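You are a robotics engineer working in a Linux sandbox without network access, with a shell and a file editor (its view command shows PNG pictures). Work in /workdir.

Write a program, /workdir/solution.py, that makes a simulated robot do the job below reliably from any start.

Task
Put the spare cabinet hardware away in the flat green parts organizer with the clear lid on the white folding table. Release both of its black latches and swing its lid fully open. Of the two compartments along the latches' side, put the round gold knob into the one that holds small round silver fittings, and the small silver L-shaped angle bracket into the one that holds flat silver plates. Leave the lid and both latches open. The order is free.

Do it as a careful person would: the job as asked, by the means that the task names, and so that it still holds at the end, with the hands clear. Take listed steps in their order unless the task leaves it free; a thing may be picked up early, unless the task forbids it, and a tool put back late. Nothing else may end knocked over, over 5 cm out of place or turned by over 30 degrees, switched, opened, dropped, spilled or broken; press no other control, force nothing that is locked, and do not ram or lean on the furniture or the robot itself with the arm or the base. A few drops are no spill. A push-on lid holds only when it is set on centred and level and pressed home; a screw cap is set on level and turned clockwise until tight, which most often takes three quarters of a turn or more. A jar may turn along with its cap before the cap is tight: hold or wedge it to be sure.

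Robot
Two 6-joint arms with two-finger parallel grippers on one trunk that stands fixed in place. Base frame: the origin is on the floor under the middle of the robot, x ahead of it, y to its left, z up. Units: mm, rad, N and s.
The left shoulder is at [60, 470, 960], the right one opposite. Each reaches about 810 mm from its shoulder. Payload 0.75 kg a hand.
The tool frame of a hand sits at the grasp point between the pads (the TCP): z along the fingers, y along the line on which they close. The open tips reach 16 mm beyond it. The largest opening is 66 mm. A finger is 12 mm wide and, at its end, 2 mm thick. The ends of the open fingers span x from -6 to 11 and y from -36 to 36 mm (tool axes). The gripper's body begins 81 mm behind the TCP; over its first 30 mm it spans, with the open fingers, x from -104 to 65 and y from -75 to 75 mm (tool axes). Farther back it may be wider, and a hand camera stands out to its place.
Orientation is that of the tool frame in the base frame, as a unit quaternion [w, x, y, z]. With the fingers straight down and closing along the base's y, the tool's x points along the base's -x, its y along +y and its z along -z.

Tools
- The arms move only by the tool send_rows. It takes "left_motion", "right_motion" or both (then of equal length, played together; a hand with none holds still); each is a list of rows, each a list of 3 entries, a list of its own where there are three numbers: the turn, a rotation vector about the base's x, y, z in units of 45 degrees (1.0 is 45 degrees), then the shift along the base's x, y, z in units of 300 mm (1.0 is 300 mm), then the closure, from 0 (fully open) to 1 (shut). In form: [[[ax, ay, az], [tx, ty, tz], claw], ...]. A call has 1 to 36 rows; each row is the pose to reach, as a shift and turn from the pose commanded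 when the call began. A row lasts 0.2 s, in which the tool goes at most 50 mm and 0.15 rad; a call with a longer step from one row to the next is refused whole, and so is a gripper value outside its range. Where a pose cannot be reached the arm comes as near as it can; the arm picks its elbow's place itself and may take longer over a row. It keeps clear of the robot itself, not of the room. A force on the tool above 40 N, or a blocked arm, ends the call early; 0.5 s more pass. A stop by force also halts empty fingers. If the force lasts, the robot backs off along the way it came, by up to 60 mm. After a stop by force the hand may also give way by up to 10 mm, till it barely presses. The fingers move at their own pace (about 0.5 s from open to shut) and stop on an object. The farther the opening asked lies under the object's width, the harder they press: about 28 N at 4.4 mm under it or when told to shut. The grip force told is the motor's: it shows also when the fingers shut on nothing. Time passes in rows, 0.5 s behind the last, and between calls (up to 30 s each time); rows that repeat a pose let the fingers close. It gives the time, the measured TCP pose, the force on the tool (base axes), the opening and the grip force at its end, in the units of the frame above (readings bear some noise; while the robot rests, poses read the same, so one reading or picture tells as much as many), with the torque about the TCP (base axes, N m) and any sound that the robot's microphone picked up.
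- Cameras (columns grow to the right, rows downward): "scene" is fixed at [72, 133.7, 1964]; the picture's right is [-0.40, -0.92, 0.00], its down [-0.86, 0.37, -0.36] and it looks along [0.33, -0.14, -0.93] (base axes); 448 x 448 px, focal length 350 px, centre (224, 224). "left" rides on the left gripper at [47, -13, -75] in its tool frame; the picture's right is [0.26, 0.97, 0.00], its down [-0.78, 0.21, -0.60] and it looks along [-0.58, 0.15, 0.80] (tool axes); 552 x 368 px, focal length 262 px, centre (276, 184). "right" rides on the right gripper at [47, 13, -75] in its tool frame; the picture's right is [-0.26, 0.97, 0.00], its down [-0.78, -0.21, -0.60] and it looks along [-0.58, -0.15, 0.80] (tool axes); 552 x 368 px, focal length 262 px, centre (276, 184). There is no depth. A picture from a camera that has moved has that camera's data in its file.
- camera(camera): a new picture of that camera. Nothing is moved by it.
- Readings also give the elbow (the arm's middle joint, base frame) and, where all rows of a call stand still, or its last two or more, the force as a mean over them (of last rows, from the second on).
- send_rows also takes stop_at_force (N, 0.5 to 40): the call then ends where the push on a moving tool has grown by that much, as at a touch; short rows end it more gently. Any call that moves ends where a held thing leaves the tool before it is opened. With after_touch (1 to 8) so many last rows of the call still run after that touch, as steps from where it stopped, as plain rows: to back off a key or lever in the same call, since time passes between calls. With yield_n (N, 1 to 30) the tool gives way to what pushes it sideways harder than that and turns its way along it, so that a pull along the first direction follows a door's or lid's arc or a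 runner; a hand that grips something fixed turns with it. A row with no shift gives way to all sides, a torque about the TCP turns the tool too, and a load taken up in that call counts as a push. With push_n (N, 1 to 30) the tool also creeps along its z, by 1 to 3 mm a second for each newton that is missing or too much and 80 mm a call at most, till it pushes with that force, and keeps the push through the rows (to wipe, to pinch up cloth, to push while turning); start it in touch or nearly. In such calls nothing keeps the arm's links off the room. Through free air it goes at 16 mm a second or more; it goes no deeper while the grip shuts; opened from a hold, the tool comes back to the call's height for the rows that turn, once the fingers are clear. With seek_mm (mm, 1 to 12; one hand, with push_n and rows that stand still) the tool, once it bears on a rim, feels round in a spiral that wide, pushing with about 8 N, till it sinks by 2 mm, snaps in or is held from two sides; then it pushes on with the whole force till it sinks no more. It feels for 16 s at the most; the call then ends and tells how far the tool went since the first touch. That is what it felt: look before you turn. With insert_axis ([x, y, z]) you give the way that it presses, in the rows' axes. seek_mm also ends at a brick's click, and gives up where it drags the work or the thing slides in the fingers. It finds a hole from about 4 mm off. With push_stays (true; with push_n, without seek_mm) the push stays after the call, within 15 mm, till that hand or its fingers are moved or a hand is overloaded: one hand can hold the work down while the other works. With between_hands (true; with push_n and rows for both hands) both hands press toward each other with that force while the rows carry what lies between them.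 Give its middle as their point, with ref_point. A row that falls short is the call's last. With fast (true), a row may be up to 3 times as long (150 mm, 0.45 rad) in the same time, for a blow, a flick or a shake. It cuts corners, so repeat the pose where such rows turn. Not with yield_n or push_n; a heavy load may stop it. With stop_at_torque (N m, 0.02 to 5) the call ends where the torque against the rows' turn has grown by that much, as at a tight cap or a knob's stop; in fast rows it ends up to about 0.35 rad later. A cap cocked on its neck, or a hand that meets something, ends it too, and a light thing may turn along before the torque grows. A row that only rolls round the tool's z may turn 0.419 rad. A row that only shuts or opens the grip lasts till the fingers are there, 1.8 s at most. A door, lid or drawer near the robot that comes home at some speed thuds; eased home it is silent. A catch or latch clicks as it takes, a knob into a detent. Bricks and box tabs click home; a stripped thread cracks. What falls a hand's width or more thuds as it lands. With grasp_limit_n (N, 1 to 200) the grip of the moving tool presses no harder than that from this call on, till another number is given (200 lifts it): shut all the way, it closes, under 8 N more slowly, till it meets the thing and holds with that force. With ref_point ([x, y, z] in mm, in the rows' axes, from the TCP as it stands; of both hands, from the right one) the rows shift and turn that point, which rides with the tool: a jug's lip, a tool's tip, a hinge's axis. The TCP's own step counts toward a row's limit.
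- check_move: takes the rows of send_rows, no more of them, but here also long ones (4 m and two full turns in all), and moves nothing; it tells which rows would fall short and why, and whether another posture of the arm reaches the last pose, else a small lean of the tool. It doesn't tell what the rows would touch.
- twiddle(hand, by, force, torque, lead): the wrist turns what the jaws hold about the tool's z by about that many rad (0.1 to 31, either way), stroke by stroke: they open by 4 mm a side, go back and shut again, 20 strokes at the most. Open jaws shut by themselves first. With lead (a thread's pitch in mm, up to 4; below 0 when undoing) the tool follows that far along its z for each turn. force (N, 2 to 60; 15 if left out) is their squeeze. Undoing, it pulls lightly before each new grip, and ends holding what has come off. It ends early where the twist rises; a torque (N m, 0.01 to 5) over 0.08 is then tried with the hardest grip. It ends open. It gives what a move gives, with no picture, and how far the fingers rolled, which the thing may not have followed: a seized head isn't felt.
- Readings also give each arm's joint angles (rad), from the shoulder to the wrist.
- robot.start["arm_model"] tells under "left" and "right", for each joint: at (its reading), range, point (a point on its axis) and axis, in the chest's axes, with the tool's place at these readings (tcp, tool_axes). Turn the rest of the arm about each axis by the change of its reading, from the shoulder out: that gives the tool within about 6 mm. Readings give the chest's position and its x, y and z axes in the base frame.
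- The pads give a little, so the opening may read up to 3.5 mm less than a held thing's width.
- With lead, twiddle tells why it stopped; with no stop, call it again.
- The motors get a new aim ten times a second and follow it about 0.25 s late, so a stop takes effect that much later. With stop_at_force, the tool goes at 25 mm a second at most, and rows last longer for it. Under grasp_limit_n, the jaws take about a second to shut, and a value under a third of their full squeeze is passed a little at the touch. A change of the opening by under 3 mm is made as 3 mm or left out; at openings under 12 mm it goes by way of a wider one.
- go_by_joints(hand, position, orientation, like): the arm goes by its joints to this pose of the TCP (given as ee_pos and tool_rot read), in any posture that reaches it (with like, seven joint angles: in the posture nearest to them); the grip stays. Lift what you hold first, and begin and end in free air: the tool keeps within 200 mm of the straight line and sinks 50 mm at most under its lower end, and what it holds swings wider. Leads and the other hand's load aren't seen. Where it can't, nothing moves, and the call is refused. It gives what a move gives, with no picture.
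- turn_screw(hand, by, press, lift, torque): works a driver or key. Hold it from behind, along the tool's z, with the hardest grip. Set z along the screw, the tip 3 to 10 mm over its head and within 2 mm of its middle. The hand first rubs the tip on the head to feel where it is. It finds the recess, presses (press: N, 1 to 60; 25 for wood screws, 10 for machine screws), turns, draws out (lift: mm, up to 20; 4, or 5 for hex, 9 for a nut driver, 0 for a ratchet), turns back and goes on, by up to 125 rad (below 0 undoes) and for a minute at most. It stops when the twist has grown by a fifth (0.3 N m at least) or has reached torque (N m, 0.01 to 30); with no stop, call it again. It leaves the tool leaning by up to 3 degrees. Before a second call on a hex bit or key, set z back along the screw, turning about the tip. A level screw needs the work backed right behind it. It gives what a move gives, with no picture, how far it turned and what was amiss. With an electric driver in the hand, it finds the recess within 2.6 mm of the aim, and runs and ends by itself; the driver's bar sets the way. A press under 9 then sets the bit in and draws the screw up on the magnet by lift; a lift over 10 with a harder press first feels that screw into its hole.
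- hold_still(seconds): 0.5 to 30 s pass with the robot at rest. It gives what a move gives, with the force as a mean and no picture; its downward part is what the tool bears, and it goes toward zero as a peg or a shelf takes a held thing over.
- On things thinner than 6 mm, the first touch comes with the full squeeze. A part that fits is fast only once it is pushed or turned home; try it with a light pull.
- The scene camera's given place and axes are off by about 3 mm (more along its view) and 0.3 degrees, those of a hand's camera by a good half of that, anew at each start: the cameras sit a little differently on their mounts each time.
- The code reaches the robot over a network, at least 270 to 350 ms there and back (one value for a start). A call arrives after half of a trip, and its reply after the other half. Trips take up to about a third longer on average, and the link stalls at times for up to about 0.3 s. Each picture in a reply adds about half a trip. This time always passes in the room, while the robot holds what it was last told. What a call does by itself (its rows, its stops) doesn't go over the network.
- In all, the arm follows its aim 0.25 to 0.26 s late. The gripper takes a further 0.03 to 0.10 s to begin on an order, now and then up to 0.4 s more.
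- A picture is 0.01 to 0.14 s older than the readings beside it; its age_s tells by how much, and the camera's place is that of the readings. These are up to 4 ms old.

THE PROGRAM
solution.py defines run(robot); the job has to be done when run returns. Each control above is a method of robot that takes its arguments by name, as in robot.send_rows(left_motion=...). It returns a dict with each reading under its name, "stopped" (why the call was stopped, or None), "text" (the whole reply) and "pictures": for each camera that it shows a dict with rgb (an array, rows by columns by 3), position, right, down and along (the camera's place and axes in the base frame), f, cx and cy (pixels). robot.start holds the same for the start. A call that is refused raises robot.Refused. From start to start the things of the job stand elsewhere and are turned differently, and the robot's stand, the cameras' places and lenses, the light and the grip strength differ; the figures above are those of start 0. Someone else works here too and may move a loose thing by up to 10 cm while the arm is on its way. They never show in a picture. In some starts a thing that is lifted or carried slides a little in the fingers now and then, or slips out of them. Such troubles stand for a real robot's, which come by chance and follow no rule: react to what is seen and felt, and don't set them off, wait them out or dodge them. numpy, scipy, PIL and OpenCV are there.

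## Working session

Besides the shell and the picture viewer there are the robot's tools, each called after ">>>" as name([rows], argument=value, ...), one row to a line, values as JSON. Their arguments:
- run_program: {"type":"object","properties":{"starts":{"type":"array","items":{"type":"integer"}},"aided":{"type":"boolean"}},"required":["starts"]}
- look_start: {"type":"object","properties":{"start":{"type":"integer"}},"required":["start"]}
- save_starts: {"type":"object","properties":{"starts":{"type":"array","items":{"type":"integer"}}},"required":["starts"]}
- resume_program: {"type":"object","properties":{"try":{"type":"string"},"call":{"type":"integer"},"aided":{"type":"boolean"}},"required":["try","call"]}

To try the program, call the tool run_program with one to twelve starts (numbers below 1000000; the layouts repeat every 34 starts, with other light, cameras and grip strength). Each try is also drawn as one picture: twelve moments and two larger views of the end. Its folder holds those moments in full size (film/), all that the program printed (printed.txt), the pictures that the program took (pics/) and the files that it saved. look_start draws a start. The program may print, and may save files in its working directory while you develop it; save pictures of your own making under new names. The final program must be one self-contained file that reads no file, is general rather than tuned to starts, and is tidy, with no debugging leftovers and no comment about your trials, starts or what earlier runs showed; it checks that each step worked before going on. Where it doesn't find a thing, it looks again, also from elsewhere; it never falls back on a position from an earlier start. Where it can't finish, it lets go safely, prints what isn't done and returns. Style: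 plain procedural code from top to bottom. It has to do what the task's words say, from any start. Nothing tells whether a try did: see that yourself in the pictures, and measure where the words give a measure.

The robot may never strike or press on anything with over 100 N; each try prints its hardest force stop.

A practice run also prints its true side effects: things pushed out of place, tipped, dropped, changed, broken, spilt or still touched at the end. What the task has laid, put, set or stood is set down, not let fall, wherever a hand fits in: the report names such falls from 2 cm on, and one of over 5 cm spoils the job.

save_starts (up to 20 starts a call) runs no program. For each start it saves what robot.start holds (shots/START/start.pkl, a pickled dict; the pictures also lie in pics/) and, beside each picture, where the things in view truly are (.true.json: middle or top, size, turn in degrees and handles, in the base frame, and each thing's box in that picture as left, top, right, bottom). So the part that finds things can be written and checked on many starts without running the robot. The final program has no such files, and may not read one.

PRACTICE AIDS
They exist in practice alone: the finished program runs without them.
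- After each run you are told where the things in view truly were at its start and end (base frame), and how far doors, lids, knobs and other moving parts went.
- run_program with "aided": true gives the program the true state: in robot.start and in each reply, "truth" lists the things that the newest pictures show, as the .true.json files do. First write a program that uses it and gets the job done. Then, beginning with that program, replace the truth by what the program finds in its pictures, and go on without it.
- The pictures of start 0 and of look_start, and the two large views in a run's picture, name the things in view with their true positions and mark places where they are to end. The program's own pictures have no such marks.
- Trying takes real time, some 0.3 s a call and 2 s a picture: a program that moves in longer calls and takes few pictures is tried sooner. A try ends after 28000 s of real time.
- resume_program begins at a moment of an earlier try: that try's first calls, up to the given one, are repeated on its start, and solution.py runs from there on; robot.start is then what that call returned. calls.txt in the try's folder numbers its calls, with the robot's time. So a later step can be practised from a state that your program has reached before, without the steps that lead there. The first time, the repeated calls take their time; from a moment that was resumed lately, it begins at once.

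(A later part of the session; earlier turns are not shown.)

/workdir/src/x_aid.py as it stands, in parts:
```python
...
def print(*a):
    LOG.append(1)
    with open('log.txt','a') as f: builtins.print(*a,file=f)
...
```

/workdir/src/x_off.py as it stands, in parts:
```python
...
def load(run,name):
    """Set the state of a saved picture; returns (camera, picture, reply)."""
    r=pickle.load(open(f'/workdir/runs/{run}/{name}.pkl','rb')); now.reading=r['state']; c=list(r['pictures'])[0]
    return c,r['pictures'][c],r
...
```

```bash
cd /workdir; cat src/8_carry.py src/9a_room.py
```

```text
# ---------------------------------------------------------------- the knob and the bracket

def loose_things():
    """The two things to put away: their looks, their bounds, and where and how they are pinched."""
    knob = SimpleNamespace(name="knob", shape=KNOB, turns=1, low=np.array([-13, -13, 0]), high=np.array([13, 13, 27]),
                           grip=np.array([0, 0, 23]), ways=24, width=31, opening=56, rest=6, spot=None, side=1)
    bracket = SimpleNamespace(name="bracket", shape=BRACKET, turns=12, low=np.array([-20, -15, 0]), high=np.array([20, 15, 40]),
                              grip=np.array([-19, 0, 27]), ways=2, width=2, opening=28, rest=12, spot=None, side=-1)
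    return [knob, bracket]


def thing_box(thing):
    return box(thing.spot[:3], turn(Z, thing.spot[3]), thing.low, thing.high)


def other_things(thing):
    return [thing_box(other) for other in now.things if other is not thing and other.spot is not None]


def standing(thing, spot):
    """The thing as it would be at another spot."""
    return SimpleNamespace(**{**vars(thing), "spot": spot})


def spot_in(view, thing, radius):
    """Look for a thing in a picture, within a radius of where it was. Returns whether it is found."""
    level = TABLE if thing.spot is None else thing.spot[2]

    def allowed(points):
        near = True if thing.spot is None else norm(points[..., :2] - thing.spot[:2]) < radius
        return near & (points[..., 0] > now.edge - 15) & (off_organizer(points) | (level > TABLE))

    spot, area = locate([view], thing.shape, allowed, thing.turns, 8, level)
    note('spot', thing.name, spot, area)
    if area > 170:
        thing.spot = spot if thing.turns > 1 or thing.spot is None else np.append(spot[:3], thing.spot[3])
    return area > 170


def find(thing, view):
    """Find a thing in a scene picture, or else by sweeping the table with the hands' cameras."""
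    if spot_in(view, thing, 130):
        return
    places = [] if thing.spot is None else [thing.spot[:3]] * 2
    places += [np.array([now.edge + x, y, TABLE]) for y in (200, 380, 20, -160, -340, -520) for x in (70, 230)]
    for k, place in enumerate(places):
        hand = "left" if place[1] > -60 else "right"
        take_turn(hand)
        goal = plan_view(hand, place, 230 + 60 * (k % 2), joints(hand))
        if goal is not None:
            travel(hand, goal, 0)
            if spot_in(look(hand), thing, 2000):
                return
    raise Trouble(f"the {thing.name} isn't found")


def plan_grasp(hand, thing, tilt, others):
    """A way to come down on a thing with the fingers leaning by `tilt` about the line on which they close."""
    heading, lean = grid(np.arange(thing.ways) * 2 * np.pi / thing.ways, [0, -12, 12])
    R = tool_axes(thing.spot[3] + heading, np.radians(tilt)) @ turn(X, np.radians(lean))
    back = -R[:, :, 2]
    p = placed(thing.grip, thing.spot) + np.stack([50 * back + 25 * Z, 40 * back, 0 * back, 0 * back + 55 * Z], 1)
    q = solve(hand, p, R[:, None])
    cost = strain(q).max(1) + np.abs(q[:, 0, 5]) + 3 * np.abs(q[:, 0, 3]) + 8 * np.maximum(q[:, 0, 4] - 1.7, 0)
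    k = np.flatnonzero(continuous(q))
    tall = neighbour_boxes()[1:] + (organizer_boxes() if thing.spot[2] == TABLE else [])
    gap = np.minimum(room_gap(hand, q[k], thing.opening, tall + others).min(1) - 4,
                     room_gap(hand, q[k], thing.opening, neighbour_boxes(35) + organizer_boxes(), FINGERS).min(1) - 6)
    if not np.any(gap > 0):
        return None
    cost[k] += np.where(gap > 0, np.maximum(14 - gap, 0), np.inf) + 0.7 * np.abs(lean[k])
    k = k[np.argmin(cost[k])]
    return SimpleNamespace(cost=cost[k], hand=hand, p=p[k], R=R[k])


def plan_release(grasp, thing, goal, others):
    """A way to set a grasped thing down upright on one of a goal's places."""
    hand, boxes = grasp.hand, goal.boxes + others
    corners = block(thing.low + 3 * Z, thing.high) @ turn(Z, thing.spot[3]).T
    k, yaw = grid(range(len(goal.places)), np.radians(np.arange(0, 360, 15)))
    spin, places = turn(Z, yaw), goal.places[k]
    R = spin @ grasp.R
    back = np.array([45, 20, 0])[:, None] * (Z - R[:, None, :, 2])
    p = (places + apply(spin, placed(thing.grip, thing.spot) - thing.spot[:3]))[:, None] + back
    q = solve(hand, p, R[:, None])
    cost = goal.dislike[k] + strain(q).max(1) + np.abs(q[:, 0, 5]) + 3 * np.abs(q[:, 0, 3])
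    cost[~continuous(q)] = np.inf
    held = (places[:, None] + corners @ inverse(spin))[:, None] + back[:, :, None]

    def clear(i):
        return ((room_gap(hand, q[i], thing.width + 14, boxes).min(1) > 7) & (box_gap(held[i], boxes).min((1, 2)) > 9)
                & (room_gap(hand, q[i], thing.width + 14, neighbour_boxes(35) + goal.below, FINGERS).min(1) > 8))

    k = first_that(cost, clear)
    return None if k is None else plan_of(hand, cost[k], p[k], R[k], spot=np.append(places[k], thing.spot[3] + yaw[k]))


def plan_carry(thing, goal, others):
    """The cheapest pair of a grasp and a release."""
    best = None
    for tilt in sorted(range(-48, 49, 8), key=abs):
        for hand in HANDS:
            cost = 0.012 * tilt ** 2
            grasp = plan_grasp(hand, thing, tilt, others) if best is None or cost < best.cost else None
            release = grasp and plan_release(grasp, thing, goal, others)
            if release:
                cost += grasp.cost + release.cost
                best = best_of([best, SimpleNamespace(cost=cost, hand=hand, grasp=grasp, release=release, tilt=tilt)])
    return best


def compartment(thing):
    """The goal of setting a thing into its compartment, if may be beside what lies there."""
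    u, v, drop = grid([-24, 0, 24], [-14, 0, 14], [0, 10, 24])
    walls = [([-166, -121], [3, 121]), ([3, -3], [153, 3]), ([3, 111], [153, 121]), ([3, -121], [153, -111]),
             ([146, -121], [153, 121])]
    walls = [box(now.origin, now.axes, low + [TABLE], high + [RIM]) for low, high in walls]
    return SimpleNamespace(places=at(74.5 + u, 57 * thing.side + v, FLOOR + thing.rest + drop), below=[],
                           dislike=0.2 * np.hypot(u, v) + 0.05 * drop ** 2 + 0.03 * np.abs(u * v),
                           boxes=walls + organizer_boxes()[1:] + neighbour_boxes()[1:])


def lid_top():
    """The goal of setting a thing on the shut lid, where both hands get at it."""
    places = at(*grid(np.arange(-120, 101, 30), np.arange(-84, 85, 28), [LID_TOP]))
    dislike = np.max([norm(places - SHOULDER[hand]) for hand in HANDS], 0) / 3
    return SimpleNamespace(places=places, dislike=dislike - dislike.min(), boxes=neighbour_boxes()[1:], below=organizer_boxes())


def table_place(place):
    return SimpleNamespace(places=place[None], dislike=np.zeros(1), boxes=organizer_boxes() + neighbour_boxes()[1:], below=[])


def pick(thing, grasp):
    """Close in on a thing by the hand's camera, pinch it and lift it. Returns whether it is in the hand."""
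    hand, planned = grasp.hand, thing.spot

    def path():
        spin = turn(Z, thing.spot[3] - planned[3])
        return solve(hand, (grasp.p - planned[:3]) @ spin.T + thing.spot[:3], spin @ grasp.R, 1)

    travel(hand, path()[0], 1 - thing.opening / 66)
    for step in (1, 2):
        if not spot_in(look(hand), thing, 110 if step == 1 else 25):
            find(thing, track(4))
            return False
        if norm(thing.spot[:3] - planned[:3]) > 14 or np.cos(thing.spot[3] - planned[3]) < 0.93 or np.isnan(path()).any():
            return False
        if step == 2:
            settle(hand, path()[1])
        follow(hand, np.linspace(joints(hand), path()[step], 3)[1:])
        settle(hand, path()[step], 2.5)
    tell(hand, 'at thing')
    grip(hand, 0)
    tell(hand, 'gripped')
    now.loaded[hand], there = True, pose(hand)
    follow(hand, path()[3:])
    now.loaded[hand] &= holds(hand, thing, there)
    if not now.loaded[hand]:
        anchor(hand)
        follow(hand, path()[2:3])
        grip(hand, thing.opening)
        follow(hand, path()[1::-1])
    return now.loaded[hand]


def holds(hand, thing, grasp_pose):
    """Whether a thing has come up with the hand: it fills the fingers, or looks as it did when it was pinched."""
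    if thing.width > 6:
        return width(hand) > 8
    view, (p, R), (place, axes) = look(hand), grasp_pose, mount(hand)
    view.eye, view.axes = p + R @ place, R @ axes
    _, area = locate([view], thing.shape, lambda points: norm(points[..., :2] - thing.spot[:2]) < 20, thing.turns, 2, thing.spot[2])
    note('holds', area)
    return area > 80


def put(thing, release):
    """Take the held thing to its place and let go of it there. Returns whether it got there."""
    hand = release.hand
    travel(hand, path_of(release)[0])
    if now.loaded[hand] and release.spot[2] > TABLE:
        sight(hand, 2)
    path = path_of(release)
    for q in path:
        if now.loaded[hand] and follow(hand, q[None]):
            settle(hand, q, 2.5)
    arrived, now.loaded[hand] = now.loaded[hand], False
    tell(hand, 'put')
    if arrived:
        grip(hand, max(thing.width, width(hand)) + 14)
        thing.spot = release.spot
    anchor(hand)
    follow(hand, path[1::-1] if arrived else joints(hand)[None])
    spy(hand)
    return arrived


def carry(thing, goal_of):
    """Take a thing to a goal. Returns False if no hand can."""
    for _ in range(8):
        plan = plan_carry(thing, goal_of(), other_things(thing))
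        if plan is None:
            return False
        note('carry', thing.name, plan.hand, plan.cost, plan.tilt, plan.release.spot)
        take_turn(plan.hand)
        if pick(thing, plan.grasp):
            if put(thing, plan.release):
                return True
            find(thing, track(4))
    raise Trouble(f"the {thing.name} can't be picked up")


# ---------------------------------------------------------------- making room

GYRATION = 125.0
OPEN = dict(lid=FULLY_OPEN, latch={-1: 60, 1: 60})


def offset_to(origin, axes):
    """Shift, and turn in degrees, from the organizer's pose to another one."""
    return origin - now.origin, np.degrees(rotvec(axes @ now.axes.T)[2])


def plan_drag(hand, origin, axes):
    """A point by which a hand can draw the organizer toward a pose: on the shut lid, or else on a divider."""
    if now.lid < 12:
        u, v, z = grid(np.arange(-125, 126, 25), np.arange(-90, 91, 30), [LID_TOP])
        R = attitudes(40, 10, 8)
        i, k = grid(range(len(u)), range(len(R)))
        R = R[k]
    else:
        u, v, z = np.array([[u, 0, 926] for u in (-70, -35, 35, 70, 110)] + [[-2, v, 926] for v in (-75, -35, 35, 75)]).T
        i, tilt, sense = grid(range(len(u)), np.radians(np.arange(-40, 41, 10)), [0, np.pi])
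        R = tool_axes(rotvec(now.axes)[2] + sense + np.pi / 2 * (v[i] == 0), tilt)
    shift, yaw = offset_to(origin, axes)
    start = at(u, v, z)
    way, arm = origin + np.stack([u, v, z], -1) @ axes.T - start, start - at(0, 0, z)
    spin = np.cross(arm, way)[:, 2] / (GYRATION ** 2 + norm(arm) ** 2)
    slide = way - spin[:, None] * np.cross(Z, arm)
    cost = np.hypot(norm(slide - shift), GYRATION * (spin - np.radians(yaw))) - 0.03 * (arm * unit(way + 1e-6)).sum(-1)
    cost[np.minimum(start, start + way)[:, 0] < now.edge + 15] = np.inf
    p = on_tip(np.stack([start + 55 * Z, start, start + way, start + way + 55 * Z], 1)[i], R[:, None])
    q = solve(hand, p, R[:, None])
    cost = cost[i] + 0.004 * tilt_of(R) ** 2 + strain(q).max(1) + np.abs(q[:, 0, 5] - joints(hand)[5])
    cost[~continuous(q)] = np.inf
    k = first_that(cost, lambda j: (room_gap(hand, q[j], 30, neighbour_boxes()).min(1) > 18)
                   & (room_gap(hand, q[j, :2], 30, organizer_boxes(), FINGERS).min(1) > 10))
    return None if k is None else plan_of(hand, cost[k], p[k], R[k], way=way[i[k]], slide=slide[i[k]], spin=spin[i[k]])


def drag(plan):
    """Press on the lid, or pinch a divider, and move the hand until it has gone the planned way."""
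    hand, shut = plan.hand, now.lid < 12
    options = pressing(9) if shut else {}
    travel(hand, path_of(plan)[0], 1 if shut else 1 - 30 / 66)
    follow(hand, path_of(plan, 4 * Z)[1:2])
    nudge(hand, rows=6, claw=1, **options)
    goal = pose(hand)[0] + plan.way
    tell(hand, 'drag')
    for _ in range(4):
        left = (goal - pose(hand)[0]) * [1, 1, 0]
        if norm(left) < 2.5 or not nudge(hand, left, rows=int(norm(left) / 8) + 2, **options):
            break
    tell(hand, 'dragged')
    if not shut:
        nudge(hand, rows=2, claw=1 - 30 / 66)
    shift_organizer(*plan.slide[:2], plan.spin)
    rise(hand, 55)


def slide(origin, axes):
    """Slide the organizer over the table to a pose."""
    for _ in range(5):
        shift, yaw = offset_to(origin, axes)
        note('slide left', shift @ now.axes, yaw)
        plan = best_of(plan_drag(hand, origin, axes) for hand in HANDS) if norm(shift) > 5 or abs(yaw) > 2.5 else None
        if plan is None:
            return
        take_turn(plan.hand)
        drag(plan)
        track(8)
        spy('scene')


def cost_of(plans):
    plan = best_of(plans)
    return np.inf if plan is None else plan.cost


def standing_costs():
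    """Costs of the organizer's pose as such: near the tall things, the table's edge, or far from its home."""
    rim = at(*grid(np.arange(-166, 175, 17), np.arange(-121, 122, 22), [900, 960]))
    gap = box_gap(rim, neighbour_boxes()[1:]).min()
    yield np.inf if gap < 4 else max(14 - gap, 0)
    lid = on_lid(np.stack(grid(np.arange(-160, 170, 12), np.arange(-120, 121, 12), [LID_TOP]), -1), [FULLY_OPEN])
    gap = box_gap(lid, neighbour_boxes()[1:]).min()
    yield 1.2 * max(22 - gap, 0) + 6 * max(8 - gap, 0)
    yield 3 * max(now.edge + 75 - now.origin[0], 0)
    shift, yaw = offset_to(*now.home)
    yield 0.5 * max(norm(shift) - 30, 0) + max(abs(yaw) - 15, 0)


def release_cost(thing):
    """Least cost of setting a thing into its compartment, wherever it may come from."""
    best = np.inf
    for tilt in (0, 16, -16, 32, -32, 40, -40):
        for hand in HANDS:
            cost = 0.012 * tilt ** 2 + 25 * (norm(thing.spot[:3] - SHOULDER[hand]) > 640)
            if cost < best:
                grasp = SimpleNamespace(hand=hand, R=tool_axes(thing.spot[3], np.radians(tilt)))
                best = min(best, cost + cost_of([plan_release(grasp, thing, compartment(thing), [])]))
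    return best


def working_costs():
    """Costs of the steps that are left, with the organizer where it stands."""
    yield from standing_costs()
    for side in now.latch:
        if now.latch[side] < 45:
            yield 2 * max(now.edge - 12 - at(130, side * LATCH_V, 0)[0], 0)
            yield cost_of(plan_spread(hand, side) for hand in HANDS)
    if now.lid < 12:
        yield cost_of(plan_lift(hand) for hand in HANDS)
    for thing in now.things:
        yield supposing(lambda: release_cost(thing), **OPEN)
    if now.lid < FULLY_OPEN - 3:
        yield supposing(lambda: 0.2 * cost_of(plan_swing(hand) for hand in HANDS), lid=max(now.lid, 20))


def best_pose(costs):
    """The pose near its home at which some costs, and that of sliding the organizer there, are least."""
    def total(origin, axes, bound):
        shift, yaw = offset_to(origin, axes)
        value = 12 * (origin is not now.origin) + 0.12 * norm(shift) + 0.4 * abs(yaw)

        def add_up(value=value):
            for cost in costs():
                value += cost
                if value >= bound:
                    break
            return value

        return value if value >= bound else supposing(add_up, origin=origin, axes=axes)

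    best = total(now.origin, now.axes, np.inf), now.origin, now.axes
    rounds = [(grid([0, 22, 38, 56], np.arange(0, 360, 45), [0, -14, 14, -28, 28]), now.home),
              (grid([0, 9], np.arange(0, 360, 60), [0, -6, 6]), None)]
    for moves, centre in rounds:
        origin, axes = centre or best[1:]
        for distance, heading, yaw in sorted(zip(*moves), key=lambda move: abs(move[2])):
            if distance or not heading:
                trial = origin + distance * turn(Z, np.radians(heading)) @ axes[:, 0], turn(Z, np.radians(yaw)) @ axes
                best = min(best, (total(*trial, best[0]), *trial), key=lambda found: found[0])
    note('best pose', best[0], (best[1] - now.home[0]) @ now.home[1], np.degrees(rotvec(best[2] @ now.home[1].T)[2]))
    return best[1:]


def bare_places(view):
    """Places on the table, and how far the picture is from showing bare table round each."""
    x, y = np.meshgrid(np.arange(now.edge - 20, 700, 3.0), np.arange(-700, 700, 3.0))
    points = np.stack([x, y, 0 * x + TABLE], -1)
    pixels = project(view, points)
    light = sample(view.light, pixels)
    rough = np.abs(cv2.GaussianBlur(light, (0, 0), 0.7) - cv2.GaussianBlur(light, (0, 0), 4))
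    marked = np.maximum(1 - sample(tint(view, "white"), pixels) * in_sight(view, points), np.clip(rough / 0.06 - 0.5, 0, 1))
    disc = cv2.getStructuringElement(cv2.MORPH_ELLIPSE, (21, 21)).astype(np.float32)
    marked = cv2.filter2D(marked.astype(np.float32), -1, disc / disc.sum())
    return points[::5, ::5].reshape(-1, 3), marked[::5, ::5].ravel()


def delivery_cost(thing, others, final):
    """Cost of putting a thing away once the organizer is in its final state, which must leave the thing alone."""
    def question():
        corners = placed(block(thing.low, thing.high), thing.spot)
        if thing.spot[2] > TABLE or box_gap(corners, case_boxes()).min() < 14:
            return np.inf
        return cost_of([plan_carry(thing, compartment(thing), others)])

    return supposing(question, **final)


def better_place(thing, view, final):
    """A bare place on the table from which a thing can be put away."""
    places, marked = bare_places(view)
    others = other_things(thing)
    room = np.minimum(box_gap(places + 70 * Z, organizer_boxes()), box_gap(places + 20 * Z, others) - 10)
    room = np.minimum(room, supposing(lambda: box_gap(places + 70 * Z, organizer_boxes()), **final))
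    over = supposing(lambda: box_gap(places + 220 * Z, organizer_boxes() + neighbour_boxes()[1:]), **final)
    reach_ = np.min([norm(places - SHOULDER[hand]) for hand in HANDS], 0)
    cost = (150 * marked + 0.5 * np.maximum(70 - room, 0) + 0.3 * np.maximum(110 - over, 0) + 0.3 * np.maximum(reach_ - 520, 0)
            + 0.4 * np.maximum(now.edge + 65 - places[:, 0], 0) + 0.03 * norm(places - thing.spot[:3]))
    cost[(marked > 0.2) | (room < 40) | (places[:, 0] < now.edge + 35)] = np.inf
    best = np.inf, None
    for _ in range(14):
        k = np.argmin(cost)
        if cost[k] >= best[0]:
            break
        yaws = (0, np.pi / 2)[:min(thing.turns, 2)]
        value = cost[k] + min(delivery_cost(standing(thing, np.append(places[k], yaw)), others, final) for yaw in yaws)
        value += 25 * (plan_carry(thing, table_place(places[k]), others) is None)
        best = min(best, (value, places[k]), key=lambda found: found[0])
        cost[norm(places - places[k]) < 50] = np.inf
    note('better place', thing.name, *best)
    return best


def back_off(thing):
    """Slide the organizer away from a thing that it keeps the hands from."""
    def costs():
        yield next(standing_costs())
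        yield np.inf if box_gap(placed(block(thing.low, thing.high), thing.spot), case_boxes()).min() < 10 else 0
        if now.lid < 12:
            yield 2 * cost_of(plan_grasp(hand, thing, tilt, other_things(thing)) for hand in HANDS for tilt in (0, -16, 16))
        else:
            yield from standing_costs()
            yield cost_of([plan_carry(thing, compartment(thing), other_things(thing))])

    slide(*best_pose(costs))


def clear_away(thing, final):
    """Move a thing that would be in the organizer's way, or out of reach, to a better place."""
    for _ in range(4):
        cost = delivery_cost(thing, other_things(thing), final)
        note('delivery', thing.name, cost)
        if cost < 50:
            return
        value, place = better_place(thing, track(4), final)
        if value >= cost:
            return
        if not carry(thing, lambda: table_place(place)) and (thing.spot[2] > TABLE or not carry(thing, lid_top)):
            back_off(thing)


def make_room():
    """Bring the organizer, and the things beside it, to where the steps that are left can be done."""
    view = track(8)
    for thing in now.things:
        find(thing, view)
    origin, axes = best_pose(working_costs)
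    if now.lid < 12:
        for thing in now.things:
            clear_away(thing, dict(origin=origin, axes=axes, **OPEN))
    slide(origin, axes)
```

```bash
cd /workdir; cat src/2_see.py; cat src/x_aid.py src/x_off.py dev/all.py dev/p9.py dev/e21.py dev/lg.sh
```

```text
# ---------------------------------------------------------------- pictures

def mount(hand):
    """Place and axes of a hand's camera in its tool frame."""
    picture = now.robot.start["pictures"][hand]
    p = np.array(now.robot.start[hand + "_ee_pos"])
    R = Rotation.from_quat(np.roll(now.robot.start[hand + "_tool_rot"], -1)).as_matrix()
    return R.T @ (picture["position"] - p), R.T @ camera_axes(picture)


def camera_axes(picture):
    return Rotation.from_matrix(np.column_stack([picture[k] for k in ("right", "down", "along")])).as_matrix()


def view_of(camera, picture):
    """A picture with its camera, the pixels that no arm covers, and its tints against the white table."""
    arms = {hand: body(hand, joints(hand), width(hand)) for hand in HANDS}
    if camera == "scene":
        eye, axes = np.array(picture["position"]), camera_axes(picture)
    else:
        (p, R), (place, axes) = pose(camera), mount(camera)
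        eye, axes = p + R @ place, R @ axes
        arms[camera] = arms[camera][0][:FINGERS], arms[camera][1][:FINGERS] - 8
    logs = np.log(picture["rgb"].astype(np.float32) + 20)
    view = SimpleNamespace(eye=eye, axes=axes, f=picture["f"], size=np.array(logs.shape[1::-1]),
                           centre=np.array([picture["cx"], picture["cy"]]) - 0.5)
    pixels = np.stack(np.meshgrid(*(np.arange(1.5, n, 4) for n in view.size)), -1)
    centres, radii = (np.concatenate(part) for part in zip(*arms.values()))
    along = rays(view, pixels) @ (centres - eye).T
    clear = ~np.any((norm(centres - eye) ** 2 - along ** 2 < (radii + 10) ** 2) & (along > 0), -1)
    view.clear = cv2.resize(clear.astype(np.float32), view.size.tolist())
    on_table = clear & np.all(np.abs(on_level(view, pixels, TABLE)[..., :2] - [480, 0]) < [200, 500], -1)
    colours = sample(logs, pixels[on_table if on_table.sum() > 200 else clear])
    level, unclipped = np.percentile(colours.mean(-1), 85), colours[colours.max(-1) < np.log(270)]
    white = np.median(unclipped[unclipped.mean(-1) >= min(level - 0.17, np.percentile(unclipped.mean(-1), 95))], 0)
    logs -= white - white.mean() + level
    logs[picture["rgb"].min(-1) > 249] = 0
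    view.light, view.warm = logs.mean(-1), logs[..., 0] - logs[..., 2]
    view.green = logs[..., 1] - (logs[..., 0] + logs[..., 2]) / 2
    return view


def look(camera):
    return view_of(camera, now.robot.camera(camera=camera)["pictures"][camera])


def project(view, points):
    local = (points - view.eye) @ view.axes
    return view.centre + view.f * local[..., :2] / np.maximum(local[..., 2:], 1)


def rays(view, pixels):
    flat = (np.asarray(pixels, float) - view.centre) / view.f
    return unit(np.concatenate([flat, np.ones_like(flat[..., :1])], -1) @ view.axes.T)


def on_level(view, pixels, z):
    ray = rays(view, pixels)
    return view.eye + ray * (z - view.eye[2]) / np.minimum(ray[..., 2:], -1e-3)


def sample(image, pixels):
    flat = np.clip(pixels.reshape(-1, 2), -5, 5000).astype(np.float32)
    padded = np.resize(flat, (len(flat) // 1000 + 1, 1000, 2))
    values = cv2.remap(image, padded, None, cv2.INTER_LINEAR, borderMode=cv2.BORDER_REPLICATE)
    return values.reshape((-1,) + image.shape[2:])[:len(flat)].reshape(pixels.shape[:-1] + image.shape[2:])


def in_sight(view, points):
    """Whether points are in the picture and not behind an arm."""
    pixels = project(view, points)
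    return np.all((pixels > 2) & (pixels < view.size - 3), -1) & (sample(view.clear, pixels) > 0.5)


def ray_depths(view, pixels, boxes):
    """How far the pixels' rays go to each of the boxes; inf where they miss."""
    ray, depths = rays(view, pixels), []
    for centre, axes, half, _ in boxes:
        ends = (np.array([-half, half])[:, None] - (view.eye - centre) @ axes) / (ray @ axes + 1e-12)
        near, far = ends.min(0).max(-1), ends.max(0).min(-1)
        depths.append(np.where((near < far) & (far > 0), near, np.inf))
    return np.stack(depths, -1)


# ---------------------------------------------------------------- finding things by colour and shape

# For light, green and warm: the tint rises from nothing to full, stays, and falls off again.
TINTS = {
    "case": [(-1.1, -0.8, -0.3, -0.15), (0.008, 0.025, 0.09, 0.14), (-0.14, -0.08, 0.06, 0.12)],
    "cup": [(-9, -8, -0.5, -0.3), (0.05, 0.1, 0.3, 0.4), (-0.25, -0.15, 0.15, 0.25)],
    "brown": [(-1.6, -1.2, -0.2, 0), (-0.16, -0.12, -0.035, -0.015), (0.1, 0.2, 0.5, 0.6)],
    "black": [(-9, -8, -0.8, -0.55), (-0.15, -0.08, 0.05, 0.1), (-0.3, -0.2, 0.1, 0.2)],
    "gold": [(-9, -8, 8, 9), (0.05, 0.1, 0.3, 0.4), (0.15, 0.4, 8, 9)],
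    "steel": [(-1.2, -0.8, 8, 9), (-0.06, -0.03, 0.015, 0.03), (-0.3, -0.2, -0.06, -0.025)],
    "white": [(-0.45, -0.3, 8, 9), (-0.04, -0.025, 0.02, 0.03), (-0.07, -0.04, 0.08, 0.14)]}


def tint(view, name):
    """How much each pixel looks like the named colour, from 0 to 1."""
    channels = view.light, cv2.GaussianBlur(view.green, (0, 0), 0.9), cv2.GaussianBlur(view.warm, (0, 0), 0.9)
    return np.prod([np.interp(c, steps, [0, 1, 1, 0]) for c, steps in zip(channels, TINTS[name])], 0).astype(np.float32)


def block(low, high):
    return np.stack(grid(*zip(low, high)), -1).astype(float)


def drum(axis, middle, radius, half):
    """Corner points of a cylinder along a coordinate axis (0, 1 or 2)."""
    angle, end = grid(np.arange(12) * np.pi / 6, [-half, half])
    return np.roll(np.stack([end, radius * np.cos(angle), radius * np.sin(angle)], -1), axis, -1) + middle


def placed(points, spot):
    """Points of a thing that stands at spot (x, y, z, yaw)."""
    return points @ turn(Z, spot[3]).T + spot[:3]


def match(view, layers, shape, spot):
    """Area in square mm that speaks for the shape at the spot, less the area that speaks against it."""
    parts = [project(view, placed(points, spot)) for _, _, points in shape]
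    low = np.maximum(np.floor(np.concatenate(parts).min(0)), 0).astype(int)
    high = np.minimum(np.ceil(np.concatenate(parts).max(0)) + 1, view.size).astype(int)
    if np.any(high <= low):
        return 0.0
    labels = np.zeros((high - low)[::-1], np.uint8)
    for k, pixels in enumerate(parts):
        cv2.fillConvexPoly(labels, cv2.convexHull(np.int32(8 * (pixels - low))), k + 1, shift=3)
    total = np.take_along_axis(layers[:, low[1]:high[1], low[0]:high[0]], labels[None], 0).sum()
    return total * (norm(placed(shape[-1][2], spot).mean(0) - view.eye) / view.f) ** 2


def locate(views, shape, allowed, turns=12, peaks=5, level=TABLE):
    """Best spot for a shape, and its match.

    A shape lists convex parts (tint, weight, corners), painted in this order. The first one
    is a halo in which the thing's main tint counts against it.
    """
    name, extent = shape[0][0], np.ptp(shape[0][2][:, :2], axis=0).min()
    spots, fields = [], []
    for view in views:
        tints = {part[0]: tint(view, part[0]) for part in shape}
        layers = [weight * (tints[part] - (0.35 if weight > 0 else 0)) for part, weight, _ in shape]
        fields.append(np.stack([0 * view.clear] + layers) * view.clear)
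        x, y = np.meshgrid(np.arange(200, 720, 4.0), np.arange(-720, 720, 4.0))
        points = np.stack([x, y, 0 * x + level + shape[-1][2][:, 2].mean()], -1)
        seen = sample(tints[name], project(view, points)) * in_sight(view, points) * allowed(points)
        heat = cv2.GaussianBlur(seen, (0, 0), extent / 24) - 0.7 * cv2.GaussianBlur(seen, (0, 0), extent / 8)
        for _ in range(peaks):
            here = points.reshape(-1, 3)[heat.argmax()]
            spots += [[here[0], here[1], level, 2 * np.pi * k / turns] for k in range(turns)]
            heat[norm(points - here) < extent / 2] = -1

    def value(spot):
        if not allowed(spot[:3]):
            return -1e6
        return sum(match(view, layers, shape, spot) for view, layers in zip(views, fields))

    found = [(value(spot), spot) for spot in np.array(spots)]
    for keep, scale in ((48, 1), (16, 0.5), (8, 0.25), (4, 0.1), (2, 0.04)):
        found = sorted(found, key=lambda pair: -pair[0])[:keep]
        steps = scale * np.diag([extent / 7, extent / 7, 0, 0.3])[[0, 1, 3]]
        for step in np.tile(np.vstack([steps, -steps]), (3, 1)):
            found = [max(pair, (value(pair[1] + step), pair[1] + step), key=lambda pair: pair[0]) for pair in found]
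    return max(found, key=lambda pair: pair[0])[::-1]


ORGANIZER = [("case", -0.7, block([-185, -145, 0], [185, 145, 95])), ("case", 1, block([-158, -118, 0], [158, 118, 95]))]
DRIVER = [("brown", -0.3, block([-75, -50, 185], [75, 50, 197])), ("black", 0.5, block([-50, -37, 0], [60, 37, 40])),
          ("brown", 0.5, block([-42, -30, 45], [52, 30, 56])), ("brown", 0, block([-25, -17, 56], [30, 17, 165])),
          ("black", 1, drum(0, [-56, 0, 191], 29, 8)), ("brown", -1, drum(0, [50, 0, 191], 28, 14)),
          ("brown", 1, drum(0, [-6, 0, 191], 31, 41))]
CUP = [("cup", -0.5, block([-70, -70, 0], [70, 70, 110])),
       ("cup", 1, np.concatenate([block([-42, -42, 0], [42, 42, 0]), block([-52, -52, 110], [52, 52, 110])]))]
KNOB = [("gold", -1, drum(2, [0, 0, 14], 32, 14)), ("gold", -0.2, drum(2, [0, 0, 14], 20, 14)),
        ("gold", 1, drum(2, [0, 0, 3], 10, 3)), ("gold", 1, drum(2, [0, 0, 21], 15, 5))]
BRACKET = [("steel", -0.7, block([-32, -27, 0], [32, 27, 40])), ("steel", 1, block([-20, -15, 0], [20, 15, 2])),
           ("black", 4, drum(2, [10, -7, 2], 2.2, 0)), ("black", 4, drum(2, [10, 7, 2], 2.2, 0)),
           ("steel", 1, block([-20, -15, 0], [-18, 15, 40]))]


# ---------------------------------------------------------------- fitting the organizer to edges

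BLACK, TAB, CASE, RIDGE = range(4)


def box_edges(shape, spacing, inset=0.0):
    """Points along the edges of a box, and the edges' directions."""
    centre, axes, half, _ = shape
    points, ways = [], []
    for k in range(2 if inset else 3):
        reach = half[k] - max(inset, min(1.5, half[k]))
        along, a, b = grid(np.linspace(-reach, reach, int(2 * reach / spacing) + 1), [-1, 1], [-1, 1])
        local = np.roll(np.stack([along, a * half[(k + 1) % 3], b * half[(k + 2) % 3]], -1), k, -1)
        points.append(centre + local @ axes.T)
        ways.append(np.tile(axes[:, k], (len(along), 1)))
    return np.concatenate(points), np.concatenate(ways)


def outline(view, parts, ridges=()):
    """Visible points on the outlines of (kind, box) parts and on ridge lines, with outward image normals."""
    found = [box_edges(shape, 7, 28) if kind == CASE else box_edges(shape, 3) for kind, shape in parts]
    found += [(np.linspace(a, b, 36), np.tile(unit(b - a), (36, 1))) for a, b in ridges]
    kinds = np.array([kind for kind, _ in parts] + [RIDGE] * len(ridges))
    kind = np.repeat(kinds, [len(points) for points, _ in found])
    points, ways = (np.concatenate(part) for part in zip(*found))
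    pixels = project(view, points)
    normal = unit(project(view, points + ways) - pixels + 1e-9)[:, ::-1] * [1, -1]
    boxes = [shape for _, shape in parts]
    seen = []
    for sign in (-1, 1):
        depths = ray_depths(view, pixels + 0.5 * sign * normal, boxes)
        seen.append(np.where(np.isfinite(depths.min(-1)), kinds[depths.argmin(-1)], -1))
    inner, outer = seen[0] == kind, seen[1] == kind
    keep = ((inner != outer) | (kind == RIDGE)) & in_sight(view, points)
    keep &= ray_depths(view, pixels, boxes).min(-1) > norm(points - view.eye) - 3
    normal[outer] *= -1
    return SimpleNamespace(points=points[keep], normal=normal[keep], kind=kind[keep])


def contrast(view, marks, pixels, blur):
    """How well the picture shows each mark's edge at pixels (..., mark, 2); about 1 for a clear one."""
    channels = {BLACK: -view.light / 0.35, TAB: view.green / 0.035, CASE: view.green / 0.025,
                RIDGE: (view.light + 3 * view.green) / 0.12}
    value = np.zeros(pixels.shape[:-1], np.float32)
    for kind in np.unique(marks.kind):
        image, mine = cv2.GaussianBlur(channels[kind], (0, 0), blur), marks.kind == kind
        here, step = pixels[..., mine, :], (0.6 + 1.3 * blur) * marks.normal[mine]
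        if kind == RIDGE:
            step = step + 2 * view.f / norm(marks.points[mine] - view.eye)[:, None] * marks.normal[mine]
            value[..., mine] = sample(image, here) - np.maximum(sample(image, here - step), sample(image, here + step))
        else:
            value[..., mine] = sample(image, here - step) - sample(image, here + step)
    return value


def support(view, marks, points, blur=1.0):
    """Mean edge support for the marks when they lie at points (..., mark, 3)."""
    pixels = project(view, points)
    inside = np.all((pixels > 0) & (pixels < view.size - 1), -1)
    return (np.clip(contrast(view, marks, pixels, blur), -0.3, 1) * inside).sum(-1) / max(len(marks.kind), 10)


def moved(points, pivot, motion):
    """Points turned about the pivot by motion[:3] and shifted by motion[3:]; motions may be stacked."""
    R = Rotation.from_rotvec(motion[..., :3]).as_matrix()
    return (points - pivot) @ inverse(R) + (pivot + motion[..., None, 3:])


def displaced(view, pivot, motion):
    """The view from which the model looks as it would after the motion."""
    R = Rotation.from_rotvec(motion[:3]).as_matrix()
    other = SimpleNamespace(**vars(view))
    other.eye, other.axes = pivot + R.T @ (view.eye - pivot - motion[3:]), R.T @ view.axes
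    return other


def refine(view, model, pivot, motions, shares):
    """Pull the model onto the nearest edges. Returns the motions' shares and their edge support."""
    for span in (6.0, 3.5, 2.0, 2.0):
        marks = outline(displaced(view, pivot, shares @ motions), *model)
        if len(marks.kind) < 12:
            return shares, 0.0
        steps = np.arange(-span, span + 0.1, 0.25)
        start = project(view, moved(marks.points, pivot, shares @ motions))
        profile = contrast(view, marks, start + steps[:, None, None] * marks.normal, 0.9)
        best = (profile * np.exp(-0.5 * (steps[:, None] / (1.5 * span)) ** 2)).argmax(0)
        trust = np.clip(profile.max(0), 0, 1) ** 2 * (np.abs(steps[best]) < span - 0.1)
        goal = start + steps[best, None] * marks.normal
        for _ in range(5):
            trial = shares @ motions + np.vstack([np.zeros(6), 1e-3 * motions])
            miss = ((project(view, moved(marks.points, pivot, trial)) - goal) * marks.normal).sum(-1)
            slope = (miss[1:] - miss[0]) / 1e-3
            weight = 0.3 * trust / (1 + (miss[0] / (0.3 * span)) ** 2) ** 2
            shares = shares - np.linalg.solve((slope * weight) @ slope.T + np.eye(len(shares)),
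                                              (slope * weight) @ miss[0] + shares)
    return shares, support(view, marks, moved(marks.points, pivot, shares @ motions))


def align(view, model, pivot, motions):
    """Shares of some likely motions about the pivot that lay the model on the picture's edges."""
    marks, count = outline(view, *model), len(motions)
    if len(marks.kind) < 12:
        return np.zeros(count), 0.0
    every = len(marks.kind) // 150 + 1
    marks = SimpleNamespace(**{name: value[::every] for name, value in vars(marks).items()})
    random = np.random.default_rng(0)
    tries = random.normal(size=(6000, count)) * random.uniform(0.4, 1.5, (6000, 1))
    tries = tries @ motions @ np.linalg.pinv(motions)
    for blur, jitter in ((4.0, 0.25), (2.5, 0.12), (1.5, 0)):
        value = support(view, marks, moved(marks.points, pivot, tries @ motions), blur) - 0.002 * norm(tries) ** 2
        tries = tries[np.argsort(-value)[:60]]
        if jitter:
            tries = np.concatenate([tries, np.repeat(tries, 40, 0) + jitter * random.normal(size=(2400, count))])
    return max((refine(view, model, pivot, motions, tries[k]) for k in (0, 3, 12)), key=lambda fit: fit[1])

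# ======== dev helpers
import pickle, time
from PIL import Image
np.set_printoptions(precision=1, suppress=True, linewidth=170)
def truth(r,name):
    t=r.get('truth') or []
    if isinstance(t,dict): t=t['things']
    for x in t:
        if x['name']==name: return x
def parts(r):
    return [(x['name'][10:],x.get('now')) if 'now' in x else (x['centre'][:2],x['yaw']) for x in r['truth'] if x['name'].startswith('organizer ') or x['name']=='parts organizer']
def true_org(r):
    l=truth(r,'organizer lid'); a=np.array(l['axis']); u=unit([-a[1],a[0],0])
    o=np.array(l['pivot'])+161*u; o[2]=0
    return o,np.column_stack([u,np.cross(Z,u),Z])
def snap(c,name):
    r=dict(now.robot.camera(camera=c))
    r['state']={k:v for k,v in now.reading.items() if k not in('pictures','text','truth')}
    pickle.dump(r,open(name+'.pkl','wb')); Image.fromarray(r['pictures'][c]['rgb']).save(name+'.png')
    return r
import builtins
LOG=[]
def print(*a):
    LOG.append(1)
    with open('log.txt','a') as f: builtins.print(*a,file=f)
def say(*a): print(*a); builtins.print(*a)
def begin(robot):
    now.robot, now.reading = robot, robot.start
    now.offset={h:np.zeros(3) for h in HANDS}; now.bias={h:np.zeros(6) for h in HANDS}
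    now.aim={h:joints(h) for h in HANDS}; now.claw={h:0. for h in HANDS}; now.adrift={h:False for h in HANDS}; now.edge=260; now.loaded={h:False for h in HANDS}; now.calibrated={h:False for h in HANDS}; now.latch={-1:0.,1:0.}; now.lid=0.; now.cup=now.driver=None
def tell(h,tag=''):
    p,R=pose(h); t=now.reading['text']
    print(tag,h,'t',now.reading['t'],'tip',now.axes.T@(p+R@TIP-now.origin),'F',now.reading[h+'_force'],'w',width(h),now.reading['stopped'] or '', '' if t.startswith('t:') else t.split('t: ')[0], [l for l in t.split('\n') if 'sound' in l] or '')
def note(*a): print('   ',*[('%.2f'%x if isinstance(x,(float,np.floating)) else np.round(np.array(x,float),2).tolist() if isinstance(x,list) else x) for x in a])
def spy(c='left'):
    if 'truth' not in now.robot.start: return
    r=now.robot.camera(camera=c); out=[]
    for x in r['truth']:
        if x['name'].startswith('organizer ') and 'now' in x: out.append('%s %.0f'%(x['name'][10:],x['now']))
    if truth(r,'organizer lid'):
        o,A=true_org(r); out+=['moved',(o-now.true0[0])@now.true0[1][:,:2],'%.1f'%np.degrees(rotvec(A@now.true0[1].T)[2])]
    print('      TRUE',*out)
def start_up(robot):
    begin(robot)
    if 'truth' in robot.start: now.true0=true_org(robot.start)
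    V={c:view_of(c,p) for c,p in robot.start['pictures'].items()}
    find_organizer(V['scene']); survey(V['scene'],V['left'])
import json
print=builtins.print
def layout(i):
    class Rb: start=pickle.load(open(f'/workdir/shots/{i}/start.pkl','rb'))
    begin(Rb)
    r={'truth':json.load(open(f'/workdir/shots/{i}/pics/000_scene.true.json'))['things']}
    now.origin,now.axes=true_org(r); now.latch={-1:0.,1:0.}; now.lid=0
    d=truth(r,'impact driver')
    now.driver=None
    if d: now.driver=np.array(d['centre'][:2]+[TABLE,np.radians(d['yaw'])])
    else: now.driver=np.array({4:[430,-200],6:[380,-150],12:[380,-50],18:[430,-100]}[i]+[TABLE,.1745])
    now.cup=np.array(truth(r,'green parts cup')['centre'][:2]+[TABLE,0.]); now.edge=now.cup[0]-76
    return r

def load(run,name):
    """Set the state of a saved picture; returns (camera, picture, reply)."""
    r=pickle.load(open(f'/workdir/runs/{run}/{name}.pkl','rb')); now.reading=r['state']; c=list(r['pictures'])[0]
    return c,r['pictures'][c],r
def draw(view,marks,pts=None,s=2,extra=None):
    im=rgb_of(view); im=cv2.resize(im,None,fx=s,fy=s,interpolation=cv2.INTER_CUBIC)
    px=project(view,marks.points if pts is None else pts)
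    for p,k in zip(px,marks.kind): cv2.circle(im,tuple(np.round(((p+.5)*s-.5)*8).astype(int).tolist()),7,[(255,0,0),(255,0,255),(0,0,255),(255,255,0),(255,0,0)][k],-1,shift=3)
    if extra: cv2.putText(im,extra,(5,20),0,0.6,(255,255,0),2)
    return im
def sheet(ims,cols,out='/workdir/dev/m.png',scale=1):
    h=max(i.shape[0] for i in ims); w=max(i.shape[1] for i in ims); W=np.zeros((h*((len(ims)+cols-1)//cols),w*cols,3),'uint8')
    for k,i in enumerate(ims): W[k//cols*h:k//cols*h+i.shape[0],k%cols*w:k%cols*w+i.shape[1]]=i
    Image.fromarray(cv2.resize(W,None,fx=scale,fy=scale,interpolation=cv2.INTER_AREA)).save(out)

def rgb_of(view):
    g=view.light+view.green*2/3; m=view.light-view.green/3
    return np.clip(np.exp(np.stack([m+view.warm/2,g,m-view.warm/2],-1))*230-20,0,255).astype('uint8')
def wrap(a): return (a+180)%360-180
def true_things(r):
    k,b=loose_things()
    for t,n in((k,'brass cabinet knob'),(b,'angle bracket')):
        x=truth(r,n); t.spot=np.array(x['centre'][:2]+[TABLE,np.radians(x['yaw'])])
    k.side,b.side=1,-1
    return [k,b]
def load_pic(run,name,width_=66):
    """State from a run's own picture (hand camera): joints by IK of the pose as read."""
    hand=name.split('_')[1]; j=json.load(open(f'/workdir/runs/{run}/pics/{name}.json'))
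    j=j.get('camera',j) if isinstance(j.get('camera'),dict) else j
    pic={k:np.array(j[k]) if isinstance(j[k],list) else j[k] for k in j}; pic['rgb']=np.array(Image.open(f'/workdir/runs/{run}/pics/{name}.png').convert('RGB'))
    return hand,pic
import glob,time
exec(''.join(open(f).read() for f in sorted(glob.glob('/workdir/src/[0-9]*.py'))+['/workdir/src/x_aid.py','/workdir/src/x_off.py']))
exec(open('/workdir/dev/all.py').read())
import sys
def note(*a): out.append(' '.join('%.0f'%x if isinstance(x,(float,np.floating)) else str(np.round(x).astype(int).tolist()) if isinstance(x,np.ndarray) else str(x) for x in a))
for i in map(int,sys.argv[1:]):
    r=layout(i); out=['%2d'%i]; t=time.time(); now.things=true_things(r); now.home=now.origin,now.axes
    view=view_of('scene',now.robot.start['pictures']['scene'])
    o,A=best_pose(working_costs); out.append(str(supposing(lambda:[round(float(c)) if c<999 else 999 for c in working_costs()],origin=o,axes=A))+' %.0fs'%(time.time()-t))
    final=dict(origin=o,axes=A,**OPEN)
    for th in now.things:
        c=delivery_cost(th,other_things(th),final); out.append('%s %.0f'%(th.name,c))
        if c>=50:
            v,pl=better_place(th,view,final)
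            if pl is not None and v<c:
                p=plan_carry(th,table_place(pl),other_things(th))
                out.append('direct' if p else 'lid' if plan_carry(th,lid_top(),other_things(th)) else 'STUCK'); th.spot=p.release.spot if p else np.append(pl,0)
    print(' | '.join(out),'%.0fs'%(time.time()-t),flush=True)

def make_room(): raise Trouble('no plan')
def run(robot):
    start_up(robot)
    try:
        for side in (1,-1): open_latch(side)
        spy('scene')
        for aside in (0,3,-3):
            plan=best_of(plan_lift(h) for h in HANDS); note('lift',plan.hand,plan.cost,plan.tilt,plan.roll,plan.last); take_turn(plan.hand)
            if lift(plan,aside): break
        snap(plan.hand,'a0'); track(8); snap('scene','a1')
        plan=best_of(plan_swing(h,111) for h in HANDS); note('swing',plan.hand,plan.cost,plan.u,plan.v,plan.into); take_turn(plan.hand)
        swing(plan); snap(plan.hand,'a2')
        track(8); snap('scene','a3'); spy('scene')
        for h in HANDS:
            for k,(t,d) in enumerate([(at(75,0,930),260),(at(75,57,930),170)]):
                q=plan_view(h,t,d,joints(h))
                if q is not None: take_turn(h); travel(h,q,0); sight(h,4); snap(h,'b%s%d'%(h[0],k))
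    except Trouble as e: say(e)
    pickle.dump(robot.start,open('start.pkl','wb'))
#!/bin/bash
# lg.sh run [grep -v pattern]
for d in /workdir/runs/$1_start*; do echo "== ${d##*start}"; grep -Ev "${2:-zzz}" $d/log.txt | sed -E 's/ (left|right) t [0-9.]+//; s/left latch/L/; s/right latch/R/; s/ +/ /g; s/\(the readings.*//' | cut -c1-${3:-150} | awk '/^ TRUE/{printf " |%s", substr($0,6); next}{printf "\n%s",$0}'; echo; done
```

View /workdir/start0/pics/000_scene.png

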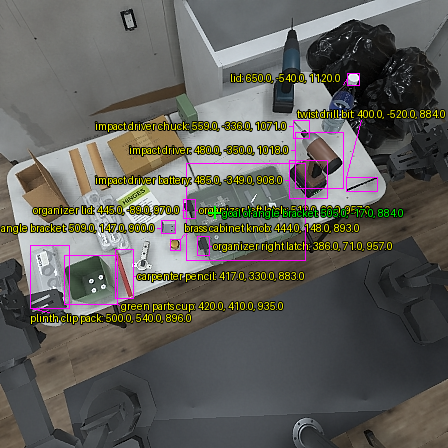

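```bash
cd /workdir; ls runs/021_start25 runs/021_start25/pics | head -80; python -c "
import json
t=json.load(open('shots/25/pics/000_scene.true.json'))
for x in t['things']: print({k:v for k,v in x.items() if k!='box'})
"
```

```text
runs/021_start25:
a0.pkl
a0.png
a1.pkl
a1.png
a2.pkl
a2.png
a3.pkl
a3.png
bl0.pkl
bl0.png
bl1.pkl
bl1.png
br0.pkl
br0.png
br1.pkl
br1.png
calls.txt
film
film.png
log.txt
pics
printed.txt
solution.py
start.pkl

runs/021_start25/pics:
000_left.json
000_left.png
000_right.json
000_right.png
000_scene.json
000_scene.png
004_right.json
004_right.png
006_right.json
006_right.png
007_right.json
007_right.png
013_right.json
013_right.png
015_right.json
015_right.png
017_right.json
017_right.png
020_right.json
020_right.png
024_right.json
024_right.png
025_right.json
025_right.png
029_right.json
029_right.png
034_right.json
034_right.png
035_right.json
035_right.png
038_right.json
038_right.png
039_right.json
039_right.png
045_right.json
045_right.png
047_right.json
047_right.png
050_right.json
050_right.png
052_right.json
052_right.png
057_right.json
057_right.png
058_right.json
058_right.png
064_right.json
064_right.png
069_right.json
069_right.png
070_right.json
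070_right.png
071_scene.json
{'name': 'organizer left latch', 'centre': [233.0, -51.0, 957.0], 'handles': [[226.0, -51.0, 975.0]], 'moves': 'turns', 'axis': [-0.02, -1.0, 0.0], 'pivot': [234.0, -51.0, 925.0], 'now': 0.0, 'shut_open': [0.0, 60.0]}
{'name': 'organizer right latch', 'centre': [231.0, -181.0, 957.0], 'handles': [[224.0, -181.0, 975.0]], 'moves': 'turns', 'axis': [-0.02, -1.0, 0.0], 'pivot': [232.0, -181.0, 925.0], 'now': 0.0, 'shut_open': [0.0, 60.0]}
{'name': 'organizer lid', 'centre': [390.0, -119.0, 970.0], 'handles': [[227.0, -116.0, 961.0]], 'moves': 'turns', 'axis': [0.02, 1.0, 0.0], 'pivot': [551.0, -121.0, 954.0], 'now': -0.0, 'shut_open': [0.0, 105.0]}
{'name': 'brass cabinet knob', 'centre': [405.0, 52.0, 893.0], 'size': [31.0, 29.0, 27.0], 'yaw': -142.0, 'tilt': 0, 'foot_top_z': [880.0, 907.0]}
{'name': 'angle bracket', 'centre': [312.0, 73.0, 900.0], 'size': [40.0, 30.0, 40.0], 'yaw': 115.0, 'tilt': 0, 'foot_top_z': [880.0, 920.0]}
{'name': 'impact driver', 'centre': [380.0, -450.0, 1018.0], 'size': [124.0, 62.0, 164.0], 'yaw': 10.0, 'tilt': 180, 'foot_top_z': [936.0, 1100.0], 'handles': [[378.0, -450.0, 998.0]]}
{'name': 'impact driver chuck', 'centre': [459.0, -436.0, 1071.0], 'moves': 'turns', 'axis': [0.98, 0.17, 0.0], 'pivot': [444.0, -439.0, 1071.0], 'now': 0.0, 'shut_open': [0.0, 360.0]}
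{'name': 'impact driver battery', 'centre': [385.0, -449.0, 908.0], 'size': [114.0, 75.0, 56.0], 'yaw': 10.0, 'tilt': 180, 'foot_top_z': [880.0, 936.0]}
{'name': 'plinth clip pack', 'centre': [400.0, 440.0, 896.0], 'size': [190.0, 70.0, 32.0], 'yaw': 0.0, 'tilt': 0, 'foot_top_z': [880.0, 912.0]}
{'name': 'green parts cup', 'centre': [320.0, 310.0, 935.0], 'size': [105.0, 105.0, 110.0], 'yaw': -90.0, 'tilt': 0, 'foot_top_z': [880.0, 990.0]}
{'name': 'lid', 'centre': [550.0, -640.0, 1120.0], 'size': [33.0, 33.0, 13.0], 'yaw': -90.0, 'tilt': 0, 'foot_top_z': [1113.0, 1126.0]}
{'name': 'cam fitting', 'centre': [305.0, 325.0, 890.0], 'size': [15.0, 15.0, 12.0], 'yaw': -95.0, 'tilt': 0, 'foot_top_z': [884.0, 896.0]}
{'name': 'cam fitting', 'centre': [335.0, 325.0, 890.0], 'size': [15.0, 15.0, 12.0], 'yaw': -93.0, 'tilt': 0, 'foot_top_z': [884.0, 896.0]}
{'name': 'twist drill bit', 'centre': [300.0, -620.0, 884.0], 'size': [120.0, 8.0, 8.0], 'yaw': -90.0, 'tilt': 0, 'foot_top_z': [880.0, 888.0]}
{'name': 'cam fitting', 'centre': [304.0, 296.0, 890.0], 'size': [15.0, 15.0, 12.0], 'yaw': -88.0, 'tilt': 0, 'foot_top_z': [884.0, 896.0]}
{'name': 'cam fitting', 'centre': [336.0, 294.0, 890.0], 'size': [15.0, 15.0, 12.0], 'yaw': -93.0, 'tilt': 0, 'foot_top_z': [884.0, 896.0]}
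```

```bash
cd /workdir; cat dev/pm.py; python - <<'E'
from PIL import Image
import glob
fs=[f for r in ('021_start25','021_start11','021_start6') for f in sorted(glob.glob(f'/workdir/runs/{r}/b??.png'))]
print(fs)
W=Image.new('RGB',(552*3,368*((len(fs)+2)//3)))
for k,f in enumerate(fs): W.paste(Image.open(f),(k%3*552,k//3*368))
W.save('/workdir/dev/m.png')
E
```

```text
import sys,glob,numpy as np,cv2
from PIL import Image
# pm.py cols scale run:idx,idx ...
ims=[]
for a in sys.argv[3:]:
    run,idx=a.split(':'); fs=sorted(glob.glob(f'/workdir/runs/{run}/pics/*.png'))
    for i in idx.split(','):
        f=fs[int(i)] if i[0] in '+-' else [x for x in fs if x.split('/')[-1].startswith('%03d'%int(i))][0]
        im=np.array(Image.open(f).convert('RGB')); cv2.putText(im,run[9:]+' '+f.split('/')[-1][:-4],(5,im.shape[0]-8),0,.6,(255,255,0),2); ims.append(im)
cols=int(sys.argv[1]); s=float(sys.argv[2]); h=max(i.shape[0] for i in ims); w=max(i.shape[1] for i in ims); W=np.zeros((h*((len(ims)+cols-1)//cols),w*cols,3),'uint8')
for k,i in enumerate(ims): W[k//cols*h:k//cols*h+i.shape[0],k%cols*w:k%cols*w+i.shape[1]]=i
Image.fromarray(cv2.resize(W,None,fx=s,fy=s,interpolation=cv2.INTER_AREA)).save('/workdir/dev/m.png')
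['/workdir/runs/021_start25/bl0.png', '/workdir/runs/021_start25/bl1.png', '/workdir/runs/021_start25/br0.png', '/workdir/runs/021_start25/br1.png', '/workdir/runs/021_start11/bl0.png', '/workdir/runs/021_start11/bl1.png', '/workdir/runs/021_start6/bl0.png', '/workdir/runs/021_start6/bl1.png', '/workdir/runs/021_start6/br0.png', '/workdir/runs/021_start6/br1.png']
```

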